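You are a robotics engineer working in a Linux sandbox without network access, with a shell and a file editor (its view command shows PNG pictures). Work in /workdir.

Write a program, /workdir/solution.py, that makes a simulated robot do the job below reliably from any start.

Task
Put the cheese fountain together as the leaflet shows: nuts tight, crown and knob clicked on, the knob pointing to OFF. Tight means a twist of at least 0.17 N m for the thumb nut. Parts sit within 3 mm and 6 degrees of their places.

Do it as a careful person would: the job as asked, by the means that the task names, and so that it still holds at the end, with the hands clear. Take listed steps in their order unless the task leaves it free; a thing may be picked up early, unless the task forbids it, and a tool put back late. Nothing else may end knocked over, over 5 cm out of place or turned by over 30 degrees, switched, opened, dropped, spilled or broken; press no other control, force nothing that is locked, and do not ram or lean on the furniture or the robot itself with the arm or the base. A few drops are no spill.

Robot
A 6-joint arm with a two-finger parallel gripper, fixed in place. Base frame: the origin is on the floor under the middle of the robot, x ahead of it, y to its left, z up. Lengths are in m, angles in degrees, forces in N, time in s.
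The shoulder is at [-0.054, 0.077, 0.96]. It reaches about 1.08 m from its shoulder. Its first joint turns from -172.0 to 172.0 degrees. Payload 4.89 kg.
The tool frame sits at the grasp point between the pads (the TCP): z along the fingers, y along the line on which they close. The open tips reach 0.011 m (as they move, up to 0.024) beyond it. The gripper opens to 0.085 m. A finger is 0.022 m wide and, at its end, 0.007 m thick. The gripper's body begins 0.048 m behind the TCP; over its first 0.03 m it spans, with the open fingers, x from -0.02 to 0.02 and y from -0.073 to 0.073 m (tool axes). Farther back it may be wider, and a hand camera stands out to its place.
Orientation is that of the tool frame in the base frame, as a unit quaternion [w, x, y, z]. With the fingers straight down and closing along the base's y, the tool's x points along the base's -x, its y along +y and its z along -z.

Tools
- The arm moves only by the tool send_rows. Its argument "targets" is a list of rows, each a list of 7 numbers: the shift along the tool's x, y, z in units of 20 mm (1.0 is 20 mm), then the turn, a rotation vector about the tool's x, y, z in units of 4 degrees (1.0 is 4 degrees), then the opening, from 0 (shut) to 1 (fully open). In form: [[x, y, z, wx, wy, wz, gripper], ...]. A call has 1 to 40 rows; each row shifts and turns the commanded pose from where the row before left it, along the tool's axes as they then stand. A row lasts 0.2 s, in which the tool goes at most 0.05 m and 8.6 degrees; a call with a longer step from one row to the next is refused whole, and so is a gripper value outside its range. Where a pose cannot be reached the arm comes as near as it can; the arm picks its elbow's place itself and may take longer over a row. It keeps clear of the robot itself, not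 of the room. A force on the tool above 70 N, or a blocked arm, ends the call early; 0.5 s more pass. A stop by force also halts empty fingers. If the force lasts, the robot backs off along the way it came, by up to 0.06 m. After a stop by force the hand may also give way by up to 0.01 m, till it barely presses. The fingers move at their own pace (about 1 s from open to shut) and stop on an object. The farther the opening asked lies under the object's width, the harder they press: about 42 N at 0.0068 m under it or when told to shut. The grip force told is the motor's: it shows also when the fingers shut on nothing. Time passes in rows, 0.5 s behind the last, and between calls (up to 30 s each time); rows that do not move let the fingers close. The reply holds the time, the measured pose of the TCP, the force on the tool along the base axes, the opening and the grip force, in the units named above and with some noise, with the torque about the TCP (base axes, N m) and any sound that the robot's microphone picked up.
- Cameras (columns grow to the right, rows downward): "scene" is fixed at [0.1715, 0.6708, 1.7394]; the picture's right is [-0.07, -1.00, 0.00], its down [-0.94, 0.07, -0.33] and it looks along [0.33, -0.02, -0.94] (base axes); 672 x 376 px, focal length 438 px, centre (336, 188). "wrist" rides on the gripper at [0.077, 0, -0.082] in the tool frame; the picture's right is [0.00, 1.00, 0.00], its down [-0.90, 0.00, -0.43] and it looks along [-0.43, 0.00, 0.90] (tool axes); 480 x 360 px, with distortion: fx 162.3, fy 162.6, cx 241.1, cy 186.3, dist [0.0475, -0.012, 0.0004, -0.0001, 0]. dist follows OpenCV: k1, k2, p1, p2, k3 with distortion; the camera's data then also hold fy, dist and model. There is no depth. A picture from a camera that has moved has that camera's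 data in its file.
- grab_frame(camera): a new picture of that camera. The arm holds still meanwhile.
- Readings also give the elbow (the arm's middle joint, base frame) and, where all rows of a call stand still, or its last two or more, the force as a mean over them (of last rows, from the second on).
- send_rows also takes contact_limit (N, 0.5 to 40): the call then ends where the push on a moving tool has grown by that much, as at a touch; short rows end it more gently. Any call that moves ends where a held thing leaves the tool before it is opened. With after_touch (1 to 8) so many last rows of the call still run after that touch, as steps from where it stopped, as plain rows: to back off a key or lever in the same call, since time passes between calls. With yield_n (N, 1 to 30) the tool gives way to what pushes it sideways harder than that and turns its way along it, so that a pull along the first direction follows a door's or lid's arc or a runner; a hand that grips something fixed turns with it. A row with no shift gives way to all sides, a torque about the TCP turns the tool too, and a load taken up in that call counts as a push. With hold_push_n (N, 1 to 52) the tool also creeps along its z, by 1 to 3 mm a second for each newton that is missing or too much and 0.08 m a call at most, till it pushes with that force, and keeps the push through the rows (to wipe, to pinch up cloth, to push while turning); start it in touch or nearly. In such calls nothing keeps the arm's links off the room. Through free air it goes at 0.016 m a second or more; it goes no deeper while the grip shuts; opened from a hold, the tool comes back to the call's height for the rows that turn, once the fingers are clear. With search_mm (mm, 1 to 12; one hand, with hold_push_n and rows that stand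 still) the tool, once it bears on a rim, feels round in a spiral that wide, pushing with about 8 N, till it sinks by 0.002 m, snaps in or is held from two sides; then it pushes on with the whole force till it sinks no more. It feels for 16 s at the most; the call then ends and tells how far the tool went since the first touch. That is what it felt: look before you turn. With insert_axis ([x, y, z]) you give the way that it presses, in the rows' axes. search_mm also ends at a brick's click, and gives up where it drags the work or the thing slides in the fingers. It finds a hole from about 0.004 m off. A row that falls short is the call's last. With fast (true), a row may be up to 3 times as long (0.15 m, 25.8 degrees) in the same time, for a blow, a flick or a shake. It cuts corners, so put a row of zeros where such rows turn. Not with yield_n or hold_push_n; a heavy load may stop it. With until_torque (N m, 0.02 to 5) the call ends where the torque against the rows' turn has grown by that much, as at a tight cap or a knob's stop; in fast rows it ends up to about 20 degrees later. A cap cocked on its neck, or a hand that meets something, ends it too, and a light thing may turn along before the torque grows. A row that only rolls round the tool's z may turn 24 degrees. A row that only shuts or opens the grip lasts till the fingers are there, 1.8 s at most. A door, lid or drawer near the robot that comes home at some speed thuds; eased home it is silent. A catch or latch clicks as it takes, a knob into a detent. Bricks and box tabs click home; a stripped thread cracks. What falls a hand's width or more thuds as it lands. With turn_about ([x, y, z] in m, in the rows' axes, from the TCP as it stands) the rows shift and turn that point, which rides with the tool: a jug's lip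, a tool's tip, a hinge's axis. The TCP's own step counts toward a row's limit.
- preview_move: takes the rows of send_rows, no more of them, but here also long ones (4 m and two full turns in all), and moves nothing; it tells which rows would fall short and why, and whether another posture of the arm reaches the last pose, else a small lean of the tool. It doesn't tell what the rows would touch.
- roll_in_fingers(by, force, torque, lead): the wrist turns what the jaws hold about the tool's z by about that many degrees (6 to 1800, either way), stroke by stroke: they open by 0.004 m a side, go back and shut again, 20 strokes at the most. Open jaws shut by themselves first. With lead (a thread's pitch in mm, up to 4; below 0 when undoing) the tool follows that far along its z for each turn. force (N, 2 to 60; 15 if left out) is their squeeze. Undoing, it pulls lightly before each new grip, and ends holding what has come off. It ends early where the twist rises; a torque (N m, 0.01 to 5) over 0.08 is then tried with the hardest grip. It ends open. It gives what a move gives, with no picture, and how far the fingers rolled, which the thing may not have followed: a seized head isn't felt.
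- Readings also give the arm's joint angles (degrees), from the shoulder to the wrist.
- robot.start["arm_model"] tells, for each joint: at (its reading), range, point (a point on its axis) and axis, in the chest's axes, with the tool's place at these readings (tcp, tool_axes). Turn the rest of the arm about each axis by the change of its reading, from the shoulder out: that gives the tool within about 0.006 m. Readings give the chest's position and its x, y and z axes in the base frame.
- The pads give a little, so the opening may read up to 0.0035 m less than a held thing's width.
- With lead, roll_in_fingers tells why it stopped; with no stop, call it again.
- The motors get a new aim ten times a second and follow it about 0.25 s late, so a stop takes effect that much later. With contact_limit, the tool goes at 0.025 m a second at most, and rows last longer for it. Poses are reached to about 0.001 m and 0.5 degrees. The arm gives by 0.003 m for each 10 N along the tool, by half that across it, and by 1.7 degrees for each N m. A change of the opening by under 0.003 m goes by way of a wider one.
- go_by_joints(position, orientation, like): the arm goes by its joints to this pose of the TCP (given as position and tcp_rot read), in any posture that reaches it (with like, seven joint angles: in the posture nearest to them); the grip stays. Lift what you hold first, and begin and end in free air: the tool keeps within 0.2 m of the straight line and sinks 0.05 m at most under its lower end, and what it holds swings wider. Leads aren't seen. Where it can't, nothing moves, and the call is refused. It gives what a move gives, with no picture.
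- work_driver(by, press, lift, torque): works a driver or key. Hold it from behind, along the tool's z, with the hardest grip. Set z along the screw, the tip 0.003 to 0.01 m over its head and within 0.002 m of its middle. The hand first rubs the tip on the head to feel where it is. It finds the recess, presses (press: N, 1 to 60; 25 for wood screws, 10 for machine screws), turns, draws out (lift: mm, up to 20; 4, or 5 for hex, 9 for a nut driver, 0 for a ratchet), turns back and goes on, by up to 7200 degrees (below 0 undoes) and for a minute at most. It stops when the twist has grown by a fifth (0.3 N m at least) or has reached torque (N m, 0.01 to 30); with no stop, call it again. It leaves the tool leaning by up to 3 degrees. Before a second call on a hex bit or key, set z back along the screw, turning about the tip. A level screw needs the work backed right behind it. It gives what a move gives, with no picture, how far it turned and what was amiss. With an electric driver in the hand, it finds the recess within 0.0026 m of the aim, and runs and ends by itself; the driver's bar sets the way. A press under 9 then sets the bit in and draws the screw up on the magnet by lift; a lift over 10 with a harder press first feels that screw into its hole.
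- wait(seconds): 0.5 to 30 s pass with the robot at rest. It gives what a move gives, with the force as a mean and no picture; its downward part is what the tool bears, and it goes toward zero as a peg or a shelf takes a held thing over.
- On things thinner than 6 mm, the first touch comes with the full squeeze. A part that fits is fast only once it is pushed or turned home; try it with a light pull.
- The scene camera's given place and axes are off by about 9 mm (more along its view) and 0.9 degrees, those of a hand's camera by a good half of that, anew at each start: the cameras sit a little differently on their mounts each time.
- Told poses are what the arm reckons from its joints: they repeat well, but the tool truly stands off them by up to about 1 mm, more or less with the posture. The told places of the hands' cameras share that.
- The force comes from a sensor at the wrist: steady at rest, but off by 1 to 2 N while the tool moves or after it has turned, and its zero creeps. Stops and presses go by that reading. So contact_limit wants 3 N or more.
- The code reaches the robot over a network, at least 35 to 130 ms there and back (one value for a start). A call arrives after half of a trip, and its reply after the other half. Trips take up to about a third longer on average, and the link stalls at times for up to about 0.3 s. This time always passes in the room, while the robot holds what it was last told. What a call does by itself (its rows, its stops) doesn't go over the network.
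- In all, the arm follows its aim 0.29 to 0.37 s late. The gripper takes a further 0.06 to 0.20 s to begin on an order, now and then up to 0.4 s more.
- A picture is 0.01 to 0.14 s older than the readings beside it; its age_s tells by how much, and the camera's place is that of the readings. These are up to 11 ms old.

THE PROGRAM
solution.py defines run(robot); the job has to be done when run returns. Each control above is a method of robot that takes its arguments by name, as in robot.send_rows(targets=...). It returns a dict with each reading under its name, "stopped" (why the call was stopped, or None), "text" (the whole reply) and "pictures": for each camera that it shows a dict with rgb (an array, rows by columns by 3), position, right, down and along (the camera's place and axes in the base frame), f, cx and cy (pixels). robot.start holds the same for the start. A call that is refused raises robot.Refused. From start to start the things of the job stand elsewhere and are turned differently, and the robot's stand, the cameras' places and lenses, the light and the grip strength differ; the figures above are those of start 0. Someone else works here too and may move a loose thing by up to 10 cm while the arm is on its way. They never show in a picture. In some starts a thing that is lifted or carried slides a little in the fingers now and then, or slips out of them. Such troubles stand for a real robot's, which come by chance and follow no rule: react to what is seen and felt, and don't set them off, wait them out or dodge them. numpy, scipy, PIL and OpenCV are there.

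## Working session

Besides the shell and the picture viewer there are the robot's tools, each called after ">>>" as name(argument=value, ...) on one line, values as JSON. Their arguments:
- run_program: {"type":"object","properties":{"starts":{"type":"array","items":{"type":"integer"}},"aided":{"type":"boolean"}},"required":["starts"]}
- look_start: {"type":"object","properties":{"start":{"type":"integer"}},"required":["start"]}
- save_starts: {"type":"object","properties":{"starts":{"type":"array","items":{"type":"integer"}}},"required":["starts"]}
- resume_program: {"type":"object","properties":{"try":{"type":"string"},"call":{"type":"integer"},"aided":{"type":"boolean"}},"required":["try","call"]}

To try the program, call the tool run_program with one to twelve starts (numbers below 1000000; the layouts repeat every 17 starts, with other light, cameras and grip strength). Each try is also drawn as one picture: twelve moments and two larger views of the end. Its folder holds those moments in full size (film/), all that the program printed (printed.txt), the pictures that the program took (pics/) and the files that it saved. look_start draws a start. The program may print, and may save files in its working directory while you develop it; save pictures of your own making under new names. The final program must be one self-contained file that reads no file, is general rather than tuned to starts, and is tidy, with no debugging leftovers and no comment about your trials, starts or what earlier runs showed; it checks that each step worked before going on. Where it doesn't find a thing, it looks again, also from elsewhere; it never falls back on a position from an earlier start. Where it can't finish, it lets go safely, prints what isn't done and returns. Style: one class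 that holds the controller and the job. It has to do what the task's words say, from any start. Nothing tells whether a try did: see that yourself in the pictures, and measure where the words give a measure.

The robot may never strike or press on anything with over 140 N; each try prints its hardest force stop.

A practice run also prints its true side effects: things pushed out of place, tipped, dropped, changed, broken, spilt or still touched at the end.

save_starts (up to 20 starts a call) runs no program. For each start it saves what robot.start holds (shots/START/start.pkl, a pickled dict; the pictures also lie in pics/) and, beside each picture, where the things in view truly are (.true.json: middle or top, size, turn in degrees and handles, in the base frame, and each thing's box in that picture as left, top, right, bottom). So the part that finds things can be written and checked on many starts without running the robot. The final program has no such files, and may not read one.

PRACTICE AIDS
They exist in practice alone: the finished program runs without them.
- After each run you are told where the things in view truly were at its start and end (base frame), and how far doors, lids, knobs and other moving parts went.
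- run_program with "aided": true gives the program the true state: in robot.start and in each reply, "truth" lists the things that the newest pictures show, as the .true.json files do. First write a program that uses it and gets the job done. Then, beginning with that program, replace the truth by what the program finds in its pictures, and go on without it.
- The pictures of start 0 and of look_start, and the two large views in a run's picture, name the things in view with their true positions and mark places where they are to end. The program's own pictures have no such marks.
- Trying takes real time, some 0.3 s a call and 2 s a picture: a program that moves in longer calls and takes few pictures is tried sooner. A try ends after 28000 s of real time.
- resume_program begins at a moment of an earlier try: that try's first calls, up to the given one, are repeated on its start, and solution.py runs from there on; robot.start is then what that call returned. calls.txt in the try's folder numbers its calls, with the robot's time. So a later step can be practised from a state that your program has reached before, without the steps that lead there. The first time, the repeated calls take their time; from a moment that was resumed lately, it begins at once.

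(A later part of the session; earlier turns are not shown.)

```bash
        self.see_nut(name)
        if not tight or self.things[name].place[2] > self.seat_of(name).place[2] + 0.003:
            raise RuntimeError("it does not draw tight on the plate")

    # ------------------------------------------------------------ the whole

    def stand_back(self):
        """Puts a held part back where it stood, and takes the hand up off the work."""
        if self.held:
            self.see_held(self.look())
            self.put_down(self.stood)
        else:
            self.set_opening(max(self.opening, self.width + 0.008))
            self.slide(within_reach(shifted(self.aim, 0.05 * UP)), contact_limit=15)

    def mount(self, name):
        """Does one step of the leaflet, looking round and starting afresh after any trouble."""
        self.snapped = False
        for attempt in range(ATTEMPTS):
            try:
                if attempt:
                    self.stand_back()
                    self.look_round(attempt)
                if not self.is_seated(name):
                    self.fetch(name)
                    self.bring(name)
                    self.insert(name)
                    self.let_go()
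                    self.see_seated(name)
                if not self.is_seated(name):
                    raise RuntimeError("it does not sit right")
                if kind_of(name) == "nut":
                    self.screw_down(name)
                self.done.append(name)
                return True
            except (RuntimeError, self.robot.Refused) as trouble:
                self.report(name, trouble)
        return False

    def report(self, name, trouble):
        print(f"{name}: {trouble}")

    def build(self):
        self.survey()
        all(self.mount(name) for name in SEATS)
        self.stand_back()
        self.travel(self.lookouts()[0])
        missing = [name for name in SEATS if name not in self.done]
        print("Not done: " + ", ".join(missing) if missing else "The fountain is together.")


def run(robot):
    FountainBuilder(robot).build()
E
python3 - <<'E'
from ed import sub
sub('p6_job.py',('LEAST_SCORE = {"tower": 0.28, "auger": 0.22, "auger on its rest": 0.5}\n',''),("NUT_FREE, NUT_LIGHT","NUT_PITCH = 35\nNUT_FREE, NUT_LIGHT"),
("0.6 * LEAST_SCORE.get(name, 0.36)","0.6 * least_score(name)"),("LEAST_SCORE.get(looks, 0.36)","least_score(looks)"))
sub('p4_arm.py',("meet, and their number.","meet."),("return result, len(mark)","return result"),("def hand_balls(","@lru_cache(maxsize=32)\ndef hand_balls("))
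sub('p1_vision.py',("from itertools","from functools import lru_cache\nfrom itertools"))
sub('p5_room.py',("def leaning(",'''def turned_hold(one, yaw):
    return SimpleNamespace(**{**vars(one), **vars(swung(one, yaw * UP, np.zeros(3)))})


def leaning('''))
sub('p2_edges.py',(("def unexplained(","def best_turn"),''))
sub('p3_parts.py',("BOWL_RADIUS = 109 * MM","BOWL_RADIUS = 109 * MM\nBOWL_FLOOR = 71.5 * MM\nUPRIGHT = 6"))
open('p5_room.py','a').write('''

# ---------------------------------------------------------------- knowing parts in pictures

def least_score(kind):
    return {"tower": 0.28, "auger": 0.22, "auger on its rest": 0.5}.get(kind, 0.36)


def looks_right(kind, at, views):
    red, green, _ = contrast(shape(SHAPES[kind].lathes[0]), at, views)
    return at.score > least_score(kind) and (kind == "cup" or (red - green > 0.25) == (kind in RED_PARTS))


def with_spin(name, at, views):
    """A part's pose, turned about its axis as its pointer or its flight shows."""
    if name == "auger":
        return best_turn(SHAPES[name], at, views, range(0, 360, 10))
    return with_pointer(at, views) if name == "knob" else at


def unexplained_spots(views, known, room, size):
    """Places on the table where the pictures show corners or curves that belong to no known thing."""
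    spots = carried_by(room, grid(0.45, 0.005))
    side = round(len(spots) ** 0.5)
    total, count = np.zeros(len(spots)), np.full(len(spots), 0.7)
    for view in views:
        free = view.clear.copy()
        for form, at in known:
            cv2.fillConvexPoly(free, cv2.convexHull(project(view, carried_by(at, form.skin)).astype(np.int32)), 0)
        free = cv2.erode(free, np.ones((5, 5)))
        grain = grain_map(view, 0.5) * free[..., None]
        blur = min(0.6 * size, 0.025) * view.focal[0] / (view.place - room.place)[2]
        sums = cv2.GaussianBlur(np.dstack([grain, np.linalg.norm(grain, axis=2), free]), (0, 0), blur)
        curved = (sums[..., 2] - np.linalg.norm(sums[..., :2], axis=2)) / (sums[..., 3] + 0.2)
        pixels = project(view, spots + 0.015 * UP).reshape(side, side, 2)
        total += sample(np.sqrt(np.abs(curved)) * free, pixels).ravel()
        count += sample(free, pixels).ravel()
    scores, best = total / count * (room_gaps(room, small_balls(spots + 0.03 * UP)) > -0.02), []
    for _ in range(6):
        best.append(spots[scores.argmax()])
        scores[np.linalg.norm(spots - best[-1], axis=1) < 0.045] = 0
    return best


def settled(name, at, views, others):
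    """A part's pose fitted freely, and set truly upright if it is nearly so."""
    form, spin = shape_of(name), 8 * (len(shape_of(name).lines) > 0)
    at = fit(form, at, views, (2, 2, 2, 8, 8, spin), others, about=pose(middle_of(form, at), at.axes))
    if tilt_of(at) < UPRIGHT:
        level = fit(form, pose(at.place, turn(yaw_of(at) * UP)), views, (2, 2, 1, 0, 0, spin), others)
        at = level if level.score > at.score - 0.04 else at
    return at


def lying_near(name, spot, views, others):
    """The best match for a part that lies in any way near a spot."""
    form, tile, guesses = shape_of(name), grid(0.027, 0.003), []
    for axes in ways_to_lie(name):
        at = resting(form, axes, spot)
        scores = sweep(form, at, views, tile, 1.2, others)
        guesses.append((scores.max(), shifted(at, tile[scores.argmax()])))
    guesses = guesses[:1] + sorted(guesses, key=lambda guess: -guess[0])[:8]
    return best_of(settled(name, at, views, others) for _, at in guesses)
''')
s=open('lib.py').read().replace("c,n=calibrate(vs)","c=calibrate(vs)").replace("for o,a in v.carried]","for o,a in v.carried if any(f.lathes and f.lathes[0].profile.shape==o.lathes[0].profile.shape and np.allclose(f.lathes[0].profile,o.lathes[0].profile,atol=.002) for f in SHAPES.values())]").replace("if f.lathes[0].profile.shape==o","if f.lathes and f.lathes[0].profile.shape==o")
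s+='''def ps(at): return '%s t%.1f y%.1f'%(np.round(at.place*1000,1),tilt_of(at),yaw_of(at))+(' s%.2f'%at.score if hasattr(at,'score') else '')
def state(R,mark):
    import base64
    s=FountainBuilder.__new__(FountainBuilder);s.__dict__.update(pickle.loads(base64.b64decode(R['states'][mark]))[1]);s.tool=s.aim;s.width=s.opening;return s
'''
# lazy views
a=s.index("    for c,x in R['views'].items():");b=s.index("    return R\n")
body=s[a:b].split('\n',1)[1].replace(";R['views'][c]=v","")
s=s[:a]+"    class Lazy(dict):\n      def __getitem__(D,c):\n        x=dict.__getitem__(D,c)\n"+body+"        return v\n    R['views']=Lazy(R['views'])\n"+s[b:]
open('lib.py','w').write(s)
sub('harness.py',("REC['views'][v.call]=v;return v","flush(10);LIVE.append(v);return v\nLIVE=[]\ndef flush(keep=0):\n    while len(LIVE)>(keep if CALL[0]<22 else 0):\n        v=LIVE.pop(0);REC['views'][v.call]={k:(cv2.imencode('.png',x)[1] if k=='rgb' else cv2.imencode('.png',(x*255).astype(np.uint8))[1] if k=='clear' else x) for k,x in v.__dict__.items() if k not in('tone','grain')}"),
(("    REC['views']={c:{k","    pickle.dump(REC"),"    flush();import resource;open('log.txt','a').write('MEM %d CPU %d\\n'%(resource.getrusage(0).ru_maxrss/1000,time.process_time()))\n"),
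("'held','in_hand'","'held','hold','in_hand'"),("'search','candidates',","'search','find_upright','settled',"))
E
python3 build.py; python3 names.py
cat > /tmp/t.py <<'E'
import sys;sys.path.insert(0,'/workdir/dev')
from lib import *
import resource
for run in sys.argv[1:]:
    R=rec(run);s=state(R,'before auger');old=s.things;s.things={'base':old['base']};vs=[R['views'][c] for c in range(4,17,2)]
    t0=time.time();s.find_leaflets(vs);t1=time.time();s.find_upright(LOOSE_THINGS,vs);t2=time.time()
    print(run,'%.0fs %.0fs'%(t1-t0,t2-t1),[ps(seen_from(s.room,s.things[k]))+' %.2f'%s.things[k].score for k in s.things if 'leaf' in k],[k for k in old if min(np.linalg.norm(old[k].place-a.place) for n,a in s.things.items() if kind_of(n)==kind_of(k) or n=='base')>.002],resource.getrusage(0).ru_maxrss//1000)
    pickle.dump(s.things,open(f'/tmp/things_{run}.pkl','wb'))
E
export OMP_NUM_THREADS=1 OPENBLAS_NUM_THREADS=1; python3 /tmp/t.py 018_start6 018_start7 018_start12 018_start13 & python3 /tmp/t.py 018_start20 018_start25 018_start32 017_start4; wait
```

```text
unused {'run'}
undefined attrs set() unused methods {'__init__', 'build'}
018_start6 10s 86s ['[192.1  83.2  -0. ] t0.0 y-2.4 0.70', '[ 127.9 -533.5    0. ] t0.0 y-0.3 0.62'] [] 209
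018_start7 12s 86s ['[149.7  36.4   0. ] t0.0 y1.4 0.72', '[ 141.  -529.9    0. ] t0.0 y-0.0 0.67'] [] 222
018_start12 11s 80s ['[161.8  67.8   0. ] t0.0 y1.2 0.68', '[ 167.7 -542.3    0. ] t0.0 y3.5 0.66'] [] 223
018_start13 10s 83s ['[197.   88.4  -0. ] t0.0 y-3.5 0.71', '[ 140.1 -530.     0. ] t0.0 y-0.2 0.67'] [] 223
018_start20 13s 92s ['[134.4  54.    0. ] t0.0 y-0.9 0.72', '[ 139.2 -530.1   -0. ] t0.0 y-0.3 0.66'] [] 212
018_start25 11s 90s ['[196.4  48.2   0. ] t0.0 y2.8 0.68', '[ 138.8 -530.3    0. ] t0.0 y-0.4 0.63'] [] 212
018_start32 13s 85s ['[199.8  76.3  -0. ] t0.0 y-1.3 0.71', '[ 140.3 -530.4    0. ] t0.0 y-0.3 0.64'] [] 219
017_start4 11s 80s ['[185.9  71.9   0. ] t0.0 y2.8 0.69', '[ 139.6 -530.5    0. ] t0.0 y-0.4 0.64'] [] 233
```

```bash
cd /workdir/dev && ls && wc -l p*.py && cat p6_job.py
```

```text
D
L
S
ba.py
build.py
ctl.py
dry.py
e1.py
e2.py
e3.py
e4.py
e5.py
e6.py
ed.py
geo.py
harness.py
lib.py
m10.py
m11.py
m12.py
m13.py
m14.py
m15.py
m16.py
m17.py
m18.py
m2.py
m3.py
m4.py
m5.py
m6.py
m7.py
m8.py
m9.py
meas.py
mont.py
names.py
old
old_p2_flight.txt
p1_vision.py
p2_edges.py
p3_parts.py
p4_arm.py
p5_room.py
p6_job.py
show.py
x1.py
x2.py
x3.py
x4.py
x5.py
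x6.py
x7.py
x8.py
x9.py
xcommon.py
  144 p1_vision.py
  262 p2_edges.py
  135 p3_parts.py
  159 p4_arm.py
  213 p5_room.py
  708 p6_job.py
 1621 total


# ---------------------------------------------------------------- the job

# Places of the tool against the base, with yaw and pitch; the last two serve the calibration alone.
SURVEY = [(-0.12, 0, 0.34, 0, 5), (-0.10, -0.18, 0.29, 0, 10), (-0.02, -0.18, 0.28, 0, 40),
          (-0.10, -0.20, 0.27, -80, 5), (-0.12, 0.08, 0.25, -50, 20), (-0.06, 0.14, 0.25, 0, 40),
          (-0.16, 0.16, 0.27, 30, 10), (-0.10, -0.10, 0.27, 90, 5), (-0.16, 0, 0.25, 150, 0)]
LOOSE_THINGS = ["auger", "tower", "bearing", "knob", "small tier", "medium tier", "large tier", "nut 1", "nut 2",
                "crown", "cup 1", "cup 2", "cup 3", "cup 4"]
ATTEMPTS = 8
APPROACH = 0.015
LIFT = 0.03
NUT_PITCH = 35
NUT_FREE, NUT_LIGHT = 0.033, 0.02
TWISTS = [0.3] * 6 + [0.23] * 10


class FountainBuilder:
    """Drives the arm and does the job. A step that cannot go on raises RuntimeError."""

    def __init__(self, robot):
        self.robot = robot
        self.snapped = False
        self.take(robot.start)
        self.aim = self.tool
        self.opening = FULL_OPENING
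        self.correction = np.zeros(6)
        self.things = {}
        self.room = None
        self.held = None
        self.hold = None
        self.in_hand = None
        self.stood = None
        self.done = []

    # ------------------------------------------------------------ moving

    def take(self, reply):
        w, *xyz = reply["tcp_rot"]
        self.reply = reply
        self.tool = pose(reply["position"], Rotation.from_quat([*xyz, w]).as_matrix())
        self.width = min(max(reply["grip_width"], 0.0), FULL_OPENING)
        for sound in re.findall("snap|click|pop", reply.get("heard") or ""):
            self.snapped = sound != "pop"

    def send(self, poses, openings=None, **options):
        """Runs the tool through poses and tells whether it got to the last of them.

        The controller takes steps in tenths of a millimetre, so the aim is summed from rounded steps.
        """
        goals = list(zip(poses, openings or [self.opening] * len(poses)))
        for first in range(0, len(goals), 40):
            path, rows = [self.aim], []
            for goal, self.opening in goals[first:first + 40]:
                step = seen_from(path[-1], goal)
                shift, swing = step.place.round(4), turn_vector(step.axes).round(1)
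                path.append(joined(path[-1], pose(shift, turn(swing))))
                rows.append(np.r_[shift / 0.02, swing / 4, self.opening / FULL_OPENING].tolist())
            self.take(self.robot.send_rows(targets=rows, **options))
            if self.reply["stopped"]:
                on_line = "row's line" in self.reply["stopped"]
                self.aim = nearest_on(path, self.tool) if on_line else self.tool
            else:
                self.aim = path[-1]
            if self.held and (self.width < self.hold.width / 2 - 0.002 or "left the tool" in self.reply["text"]):
                self.held = None
                raise RuntimeError("it slipped out of the fingers")
            if self.reply["stopped"]:
                return False
        return True

    def slide(self, goal, step=0.01, **options):
        return self.send(line_poses(self.aim, goal, step) + [goal], **options)

    def set_opening(self, *openings):
        self.send([self.aim] * len(openings), [min(opening, FULL_OPENING) for opening in openings])

    def balls(self):
        balls = hand_balls(self.width)
        if self.held:
            balls = np.vstack([balls, small_balls(carried_by(self.in_hand, shape_of(self.held).skin))])
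        return balls

    def others(self, *skip):
        """Shapes and poses of the things that are known."""
        return [(shape_of(name), at) for name, at in self.things.items() if name not in skip]

    def gaps(self, balls, *skip):
        return np.min([gaps(form, at, balls) for form, at in self.others(*skip)], 0)

    def clearance(self, tools, balls, name=None):
        """For each pose, the least distance to anything of the arm and of balls that ride with the tool.

        At a named part, which is left out, the fingers may go beyond the work area.
        """
        balls = np.vstack([part for tool in tools for part in (placed(balls, tool), arm_balls(tool))])
        walls = room_gaps(self.room, balls)
        if name:
            walls = np.where(balls[:, 3] > 0.008, walls, balls[:, 2] - balls[:, 3] - self.room.place[2] + MM)
        return np.minimum(self.gaps(balls, name), walls).reshape(len(tools), -1).min(1)

    def route(self, goal, balls):
        """Way points of the lowest free way to a pose."""
        start, best = self.aim, None
        at_ends = self.clearance([start, goal], balls) - 0.002
        for level in [0.0, *np.arange(min(start.place[2], goal.place[2]) + 0.02, 1.3, 0.02)]:
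            up, over = (within_reach(shifted(end, (level - end.place[2]) * UP)) if level > end.place[2] else end
                        for end in (start, goal))
            points = [start, up, *turn_points(up, over), over, goal]
            points = [b for a, b in zip([None] + points, points) if a is not b]
            path = [at for a, b in zip(points, points[1:]) for at in line_poses(a, b, 0.015, 6)]
            if all(reachable(at, 0.25) for at in path):
                away = np.array([[np.linalg.norm((at.place - end.place)[:2]) for end in (start, goal)] for at in path])
                need, room = np.minimum((at_ends + 0.1 * away).min(1), 0.02), self.clearance(path, balls)
                lack = (need - room).max()
                if lack <= 0:
                    return points
                if np.all(room > np.minimum(need, 0.003)) and (best is None or lack < best[0] - MM):
                    best = lack, points
        if best is None:
            raise RuntimeError("there is no free way for the hand")
        return best[1]

    def travel(self, goal, opening=None):
        """Takes the hand to a pose by a free way; the fingers go to the opening as it arrives."""
        points = self.route(goal, self.balls())
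        path = [at for a, b in zip(points, points[1:]) for at in line_poses(a, b, 0.045, 7.5)] + [goal]
        openings = [self.opening] * (len(path) - 2) + [opening or self.opening] * 2
        if not self.send(path, openings):
            raise RuntimeError(f"the hand was stopped on its way ({self.reply['stopped']})")

    def carry(self, goal):
        """Takes a held part to the fountain, low over the table while there is room, where a fall does least harm."""
        start, balls, last = self.aim, self.balls(), None
        level = pose([*goal.place[:2], start.place[2]], goal.axes)
        points = [start, *turn_points(start, level), level]
        for at in [at for a, b in zip(points, points[1:]) for at in line_poses(a, b, 0.015, 6)]:
            skin = carried_by(joined(at, self.in_hand), shape_of(self.held).skin) - self.things["base"].place
            column = [shifted(at, up * UP) for up in (0.03, 0.06, 0.09, 0.12)]
            if np.hypot(*skin[:, :2].T).min() < BOWL_RADIUS + 0.03 or self.clearance(column, balls).min() < 0.015:
                break
            if reachable(at) and self.clearance([at], balls) > 0.02:
                last = at
        if last and np.linalg.norm(last.place - start.place) > 0.02:
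            self.travel(last)
        self.travel(goal)

    # ------------------------------------------------------------ finding things

    def look(self, margin=0.003):
        view = make_view(self.robot.grab_frame(camera="wrist")["pictures"]["wrist"], self.correction)
        view.tool = self.tool
        mask_hand(view, self.tool, self.width, margin)
        if self.held:
            view.carried = [(shape_of(self.held), self.part())]
        return view

    def find_base(self):
        view = make_view(self.robot.grab_frame(camera="scene")["pictures"]["scene"])
        bowl = shape(SHAPES["base"].lathes[0])
        place = search(bowl, pose(on_level(view, view.centre, TABLE_HEIGHT)[0]), [view], 0.45, 3)[0].place
        return best_turn(SHAPES["base"], pose(place), [view], range(0, 360, 2))

    def lookouts(self):
        return [joined(self.room, pose(place, hand_axes(yaw, pitch))) for *place, yaw, pitch in SURVEY]

    def survey(self):
        """Calibrates the hand camera and finds the base and all that stands round it."""
        self.room = self.find_base()
        self.slide(pose([*self.aim.place[:2], 1.1], self.aim.axes), 0.04)
        views = []
        for at in self.lookouts():
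            self.slide(at, 0.045)
            views.append(self.look(0.009))
        self.correction = calibrate(views)
        for view in views:
            correct_view(view, self.correction)
            mask_hand(view, view.tool, self.width, 0.003)
        base = search(SHAPES["base"], self.room, views, 0.05, 2)[0]
        base = best_turn(SHAPES["base"], base, views, range(-10, 11, 2))
        self.room = self.things["base"] = fit(SHAPES["base"], base, views, (5, 5, 5, 0, 0, 3))
        self.find_leaflets(views[:7])
        self.find_upright(LOOSE_THINGS, views[:7])

    def look_round(self, attempt):
        """Finds the fountain and all loose parts anew, at each attempt from slightly other places."""
        views = []
        for at in self.lookouts()[:7]:
            self.travel(shifted(at, 0.02 * heading(137 * attempt)), FULL_OPENING)
            views.append(self.look())
        self.see_fountain(views, 0.12)
        loose = [name for name in SEATS if name not in self.done]
        for name in loose:
            if name in self.things and not self.confirm(name, views):
                del self.things[name]
        if "auger" not in self.things:
            self.find_upright(["auger"], views)
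        for name in loose:
            if name not in self.things:
                self.find_stray(name, views)

    def find_leaflets(self, views):
        """Finds the boards that stand behind this kit and the next one."""
        form = SHAPES["leaflet"]
        for name, left in (("leaflet 1", 0.05), ("leaflet 2", -0.52)):
            at = joined(self.room, pose([0.17, left, 0]))
            at = best_of(search(form, spun(at, yaw), views, 0.11, 1, self.others())[0] for yaw in range(-12, 13, 3))
            at = fit(form, at, views, (5, 5, 0, 0, 0, 2), self.others())
            if at.score > 0.2:
                self.things[name] = at

    def find_upright(self, names, views):
        """Searches the table for things that stand upright, apart from those known."""
        middle = carried_by(self.room, np.array([-0.04, -0.03, 0]))
        for kind in dict.fromkeys(map(kind_of, names)):
            looks, level = ("auger on its rest", REST_HEIGHT) if kind == "auger" else (kind, 0)
            form, others, found = SHAPES[looks], self.others("rest"), []
            for at in search(shape(form.lathes[0]), pose(middle + level * UP), views, 0.38, 12, others[:1]):
                if kind == "tower":
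                    at = best_turn(form, at, views, range(0, 180, 3), others)
                found.append(fit(form, at, views, (3, 3, 0, 0, 0, 3 * (kind == "tower")), others))
            wanted = [name for name in names if kind_of(name) == kind]
            for at in sorted(found, key=lambda one: -one.score):
                if wanted and self.is_vacant(kind, at) and looks_right(looks, at, views):
                    self.things[wanted.pop(0)] = with_spin(kind, at, views)
                    if kind == "auger":
                        self.things["rest"] = shifted(at, -REST_HEIGHT * UP)

    def is_vacant(self, kind, at):
        return all(np.linalg.norm((at.place - other.place)[:2]) > footprint(name) + footprint(kind) - 0.005
                   for name, other in self.things.items()
                   if shape_of(name).lathes and (name, kind) != ("rest", "auger"))

    def find_stray(self, name, views):
        """Finds a part however it lies, on the table, in the bowl or over its seat, and checks that from near by."""
        form, others = shape_of(name), self.others()
        spots = unexplained_spots(views, others, self.room, form.size)
        if form.size < 0.03:
            spots += [carried_by(self.things["base"], 0.055 * spoke + BOWL_FLOOR * UP) for spoke in spokes(6)]
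        guesses = [lying_near(name, spot, views, others) for spot in spots] + [self.over_seat(name, views)]
        for guess in sorted(guesses, key=lambda one: -one.score)[:3]:
            if guess.score > 0.6 * least_score(name):
                near = self.look_closely(name, guess)
                spot = np.r_[middle_of(form, guess)[:2], carried_by(guess, form.skin)[:, 2].min()]
                at = best_of([lying_near(name, spot, near, others), settled(name, guess, near, others)])
                if looks_right(kind_of(name), at, near):
                    self.things[name] = with_spin(name, at, near)
                    return

    def over_seat(self, name, views):
        """The best match for a part that has come to rest on its way down to its seat."""
        form, others = shape_of(name), self.others()
        poses = [shifted(self.seat_of(name), up * UP) for up in np.arange(0, SEATS[name].entry + 0.004, 0.002)]
        return settled(name, max(poses, key=lambda at: match(form, at, views, others)), views, others)

    def look_closely(self, name, at):
        """Pictures of a part from three sides, as near as there is room for."""
        self.things[name], views = at, []
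        middle, balls = middle_of(shape_of(name), at), hand_balls(FULL_OPENING)
        try:
            for yaw in bearing_of(middle - ARM_AXIS) + np.array([-110, 0, 100]):
                tools = [pose(middle + (up + shape_of(name).size) * UP - 0.015 * heading(yaw), hand_axes(yaw, 8))
                         for up in np.arange(0.04, 0.3, 0.02)]
                free = [tool for tool, room in zip(tools, self.clearance(tools, balls)) if room > 0.03 and reachable(tool)]
                if free:
                    self.travel(free[0])
                    views.append(self.look())
        finally:
            del self.things[name]
        return views

    def confirm(self, name, views):
        """Measures a loose part anew and tells whether it is still there."""
        at, looks, others = self.things[name], kind_of(name), self.others(name)
        if name == "auger" and "rest" in self.things and np.linalg.norm(at.place - self.things["rest"].place) < 0.015:
            looks, others = "auger on its rest", self.others(name, "rest")
< truncated lines 342-464 >
...d(at, one), one) + 100 * min(room, 0.06), at))
            merit, at = max(plans, key=lambda plan: plan[0], default=(-np.inf, None))
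            if merit > -np.inf:
                return at
        return None

    def plan_righting(self, name):
        """A hold on a part that has fallen over or is hemmed in, and where to set it down."""
        at, plans = self.things[name], []
        level = bearing_of(at.axes[2])
        for pinch in pinch_holds(name):
            least, balls = least_tilt(name, pinch), hand_balls(pinch.opening)
            for yaw in range(0, 360, 12) if least < max(tilt_of(at) - 45, 1) else ():
                one = turned_hold(pinch, level + yaw)
                tool = joined(at, one)
                if tilt_of(tool) > 110 and (placed(balls, tool)[:, 2] - balls[:, 3]).min() > self.room.place[2]:
                    awkward = least / 3 + abs(one.pads[0]) / 0.007 + ((180 - tilt_of(tool)) / 40) ** 2
                    plans.append((self.merit(name, tool, one) - awkward - ((180 - tilt_of(one)) / 60) ** 2, least, one))
        for merit, least, one in sorted(plans, key=lambda plan: -plan[0])[:25]:
            goal = self.plan_setting_down(name, one, least) if merit > -np.inf else None
            if goal:
                return one, goal
        raise RuntimeError("the hand has no room to take it")

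    def fetch(self, name):
        """Picks a part up in a hold that also suits its seat, setting it down anew first where that is needed."""
        for attempt in range(5):
            if name not in self.things:
                raise RuntimeError("it is nowhere to be seen")
            one, spin = self.plan_grasp(name)
            if one:
                self.pick(name, one)
                if not spin:
                    return
                self.put_down(spun(self.stood, spin))
            else:
                one, goal = self.plan_righting(name)
                self.pick(name, one)
                self.put_down(goal)
                if tilt_of(goal) > UPRIGHT or not self.confirm(name, [self.look()]):
                    self.stand_back()
                    del self.things[name]
                    self.look_round(attempt)
        raise RuntimeError("no hold on it suits its seat")

    def pick(self, name, one):
        """Grips and lifts a part."""
        views, axes, pads = [], joined(self.things[name], one).axes, carried_by(one, one.pads)

        def goal():
            return pose(carried_by(self.things[name], pads) - axes @ one.pads, axes)

        def check():
            views.append(self.look())
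            in_sight = len(edges_in_view(shape_of(name), self.things[name], views[-1], self.others(name))[0]) > 50
            if in_sight and not (self.confirm(name, views[-1:]) and self.confirm(name, views)):
                raise RuntimeError("it is not where it was")

        self.travel(joined(goal(), pose(one.back)), one.opening)
        check()
        if not self.slide(goal(), contact_limit=4):
            short = (self.tool.place - goal().place) @ axes @ unit(one.back)
            if short > 0.003:
                raise RuntimeError("the hand met something near it")
            pads += one.axes @ unit(one.back) * (short + MM)
        check()
        if np.linalg.norm(goal().place - self.tool.place) > MM:
            self.slide(shifted(self.aim, goal().place - self.tool.place))
        self.set_opening(one.width + 0.004, 0)
        if abs(self.width - one.width) > 0.004:
            self.set_opening(one.opening)
            raise RuntimeError("the fingers missed it")
        self.held, self.hold, self.stood = name, one, self.things.pop(name)
        self.in_hand = seen_from(self.tool, self.stood)
        self.in_hand.place[1] -= carried_by(self.in_hand, pads)[1]
        self.slide(shifted(self.aim, LIFT * UP))
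        self.see_held(self.look())

    def put_down(self, at):
        self.travel(self.tool_at(shifted(at, LIFT * UP)))
        self.see_held(self.look())
        if self.slide(self.tool_at(shifted(at, 0.006 * UP)), contact_limit=5):
            self.sink(0.016)
        self.let_go()

    def let_go(self):
        """Opens the fingers and takes the hand back off the part."""
        width = self.width
        self.things[self.held], self.held = self.part(), None
        self.set_opening(width + self.hold.opening - self.hold.width)
        if self.width < width + 0.004:
            raise RuntimeError("the fingers do not come off it")
        self.slide(joined(self.aim, pose(self.hold.back)))

    # ------------------------------------------------------------ fitting

    def seat_merit(self, name, spin):
        tool = self.tool_at(spun(self.seat_of(name), spin))
        return self.merit(name, tool, self.hold, (SEATS[name].entry + APPROACH / 2) * tool.axes[2])

    def bring(self, name):
        """Carries the held part to just over the mouth of its seat."""
        where, views = SEATS[name], []
        spin = max(range(0, 360, PERIODS.get(name, 6)), key=lambda spin: self.seat_merit(name, spin))

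        def over(height):
            if self.seat_merit(name, spin) == -np.inf:
                raise RuntimeError("the hand has no room at its seat")
            return self.tool_at(spun(shifted(self.seat_of(name), height * UP), spin))

        self.carry(over(where.entry + APPROACH))
        if not self.see_work(name, views) and name != "tower":  # the tower's plate hides the bowl from up there
            raise RuntimeError("the fountain is not where it was")
        self.slide(over(where.entry + 0.005), contact_limit=5)
        if where.entry > where.mouth:
            self.slide(over(where.mouth + 0.005), contact_limit=5)
        if not self.see_work(name, views):
            raise RuntimeError("the fountain is not where it was")
        self.slide(over(where.mouth + 0.003), contact_limit=5)
        self.hold.back = GRIPS[kind_of(name)].rise * self.aim.axes[2]

    def centre_on(self, place):
        for _ in range(2):
            miss = (place - self.part().place) * [1, 1, 0]
            if np.abs(miss).max() < 0.6 * MM:
                break
            self.send([shifted(self.aim, 0.8 * np.clip(miss, -0.01, 0.01) * (np.abs(miss) > 0.6 * MM))])

    def sink(self, depth, limit=4):
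        count = int(np.ceil(depth / 0.002))
        return self.send([shifted(self.aim, -depth * (k + 1) / count * UP) for k in range(count)], contact_limit=limit)

    def insert(self, name):
        """Lowers the held part onto its seat, feeling round for the way in where it catches."""
        goal = self.seat_of(name).place + THREAD_LENGTH * UP * (kind_of(name) == "nut")
        offsets = [radius * MM * heading(yaw + yaw_of(self.tool))
                   for radius, step in ((0, 360), (1.1, 90), (2.2, 60)) for yaw in range(0, 360, step)]
        self.snapped = False
        for offset in offsets:
            self.centre_on(goal + offset)
            for push in (6, 8, 11, 14):
                before = self.part().place[2] - goal[2]
                inside = before < SEATS[name].mouth / 2
                self.sink(max(before, 0) + 0.006, push if inside else 6)
                height = self.part().place[2] - goal[2]
                if self.snapped if name in SNAP_FITS else height < 0.0025:
                    return
                if height < -0.003:
                    raise RuntimeError("it went past its seat")
                if before - height < 0.5 * MM and not inside:
                    break
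                self.send([self.tool])
            self.send([shifted(self.tool, 0.002 * UP)])
            self.see_held(self.look())
            if tilt_of(self.part()) > UPRIGHT:
                break
        raise RuntimeError("it does not go onto its seat")

    def see_seated(self, name):
        """Measures a part that has just been let go on its seat."""
        views = [self.look()]
        at = fit(shape_of(name), self.things[name], views, (1, 1, 1, 1, 1, name == "tower"), self.others(name))
        if at.score < (0.12 if name == "auger" else 0.25):
            raise RuntimeError("it is not seen on its seat")
        self.things[name] = with_spin(name, at, views)

    def is_seated(self, name):
        if name not in self.things:
            return False
        at = seen_from(self.seat_of(name), self.things[name])
        return (np.linalg.norm(at.place[:2]) < 0.003 and tilt_of(at) < 4
                and -0.004 < at.place[2] < 0.003 + THREAD_LENGTH * (kind_of(name) == "nut")
                and abs(wrap(yaw_of(at), PERIODS.get(name, 1))) < 4.5 and (self.snapped or name not in SNAP_FITS))

    # ------------------------------------------------------------ the nuts

    def round_nut(self, name, yaw):
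        """The tool's pose that holds a nut on its stud, at a yaw against the base."""
        return joined(pose(self.things[name].place, self.things["base"].axes), hold(name, yaw, NUT_PITCH))

    def stroke_range(self, name):
        """The highest and the lowest yaw between which the hand can turn round a nut on its stud."""
        balls, free = hand_balls(GRIPS["nut"].opening), []
        down = self.seat_of(name).place - self.things[name].place
        for yaw in bearing_of(-SEATS[name].offset) + np.arange(-90, 91, 3):
            tool = shifted(self.round_nut(name, yaw), down)
            if reachable(shifted(tool, 0.01 * UP)) and self.clearance([tool], balls[balls[:, 2] < 0.005], name) > 0.004:
                free.append(yaw)
        longest = max(np.split(free, np.flatnonzero(np.diff(free) > 4) + 1), key=len)
        if len(longest) < 10:
            raise RuntimeError("the hand has no room to turn it")
        return longest[-1], longest[0]

    def arc(self, name, last, step=8):
        """Poses of the hand on its way round a nut to a yaw."""
        change = wrap(last - yaw_of(seen_from(self.things["base"], self.aim)))
        count = max(1, int(np.ceil(abs(change) / step)))
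        pace = np.r_[0.5, np.ones(count - 1), 0.5]
        return [self.round_nut(name, last - (1 - share) * change) for share in np.cumsum(pace) / count]

    def regrip(self, name, yaw, opening):
        path = [self.aim, *self.arc(name, yaw)]
        if not self.send(path + path[-1:] * 2, [NUT_FREE] * (len(path) + 1) + [opening]):
            raise RuntimeError("the hand was stopped on its way round it")
        if abs(self.width - GRIPS["nut"].width) > 0.0022:
            raise RuntimeError("the fingers missed it")

    def see_nut(self, name):
        """Measures a nut on its stud; its distance from the camera is taken from the fountain, which shows it better."""
        self.set_opening(GRIPS["nut"].opening)
        views = [self.look()]
        self.see_fountain(views, 0)
        at = pose([*self.seat_of(name).place[:2], self.things[name].place[2]], turn(yaw_of(self.tool) * UP))
        at = fit(SHAPES["nut"], at, views, (0.1, 1.5, 0.7, 0, 0, 0), self.others(name))
        if at.score < 0.15:
            raise RuntimeError("it is not seen on its stud")
        self.things[name] = at

    def run_down(self, name, high, low):
        """Turns a nut down to the tower's plate, with a grip so light that the fingers slip there."""
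        thread = min(self.things[name].place[2] - self.seat_of(name).place[2], THREAD_LENGTH)
        gain = (high - low) / 360 * THREAD_LEAD
        for stroke in range(int(np.ceil(thread / gain)), 0, -1):
            self.regrip(name, high, NUT_LIGHT)
            self.send(self.arc(name, low), until_torque=TWISTS[0])
            self.things[name] = shifted(self.things[name], -gain * UP)
            if stroke % 3 == 1:
                self.see_nut(name)

    def draw_tight(self, name, high, low):
        """Turns a nut on in slow, firm strokes; tells whether two in a row ended at the twist asked for."""
        stops = 0
        for twist in TWISTS:
            self.regrip(name, min(high, low + 54), 0)
            self.send(self.arc(name, low, 4), until_torque=twist)
            stops = stops + 1 if "torque" in (self.reply["stopped"] or "") else 0
            self.see_nut(name)
            if stops == 2:
                return True
        return False

    def screw_down(self, name):
        high, low = self.stroke_range(name)
        one = hold(name, 0, NUT_PITCH)
        merit, entry = max((self.merit(name, self.round_nut(name, yaw), one, 0.025 * one.axes[2]), yaw)
                           for yaw in np.arange(low, high, 6))
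        if merit == -np.inf:
            raise RuntimeError("the hand has no room to get at it")
        self.travel(shifted(self.round_nut(name, entry), 0.025 * UP), one.opening)
        self.see_nut(name)
        if not self.slide(self.round_nut(name, entry), contact_limit=4):
            raise RuntimeError("the hand met something near it")
        self.run_down(name, high, low)
        tight = self.draw_tight(name, high, low)
        self.send(self.arc(name, entry))
        self.slide(shifted(self.aim, 0.025 * UP))
        self.see_nut(name)
        if not tight or self.things[name].place[2] > self.seat_of(name).place[2] + 0.003:
            raise RuntimeError("it does not draw tight on the plate")

    # ------------------------------------------------------------ the whole

    def stand_back(self):
        """Puts a held part back where it stood, and takes the hand up off the work."""
        if self.held:
            self.see_held(self.look())
            self.put_down(self.stood)
        else:
            self.set_opening(max(self.opening, self.width + 0.008))
            self.slide(within_reach(shifted(self.aim, 0.05 * UP)), contact_limit=15)

    def mount(self, name):
        """Does one step of the leaflet, looking round and starting afresh after any trouble."""
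        self.snapped = False
        for attempt in range(ATTEMPTS):
            try:
                if attempt:
                    self.stand_back()
                    self.look_round(attempt)
                if not self.is_seated(name):
                    self.fetch(name)
                    self.bring(name)
                    self.insert(name)
                    self.let_go()
                    self.see_seated(name)
                if not self.is_seated(name):
                    raise RuntimeError("it does not sit right")
                if kind_of(name) == "nut":
                    self.screw_down(name)
                self.done.append(name)
                return True
            except (RuntimeError, self.robot.Refused) as trouble:
                self.report(name, trouble)
        return False

    def report(self, name, trouble):
        print(f"{name}: {trouble}")

    def build(self):
        self.survey()
        all(self.mount(name) for name in SEATS)
        self.stand_back()
        self.travel(self.lookouts()[0])
        missing = [name for name in SEATS if name not in self.done]
        print("Not done: " + ", ".join(missing) if missing else "The fountain is together.")


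def run(robot):
    FountainBuilder(robot).build()
```

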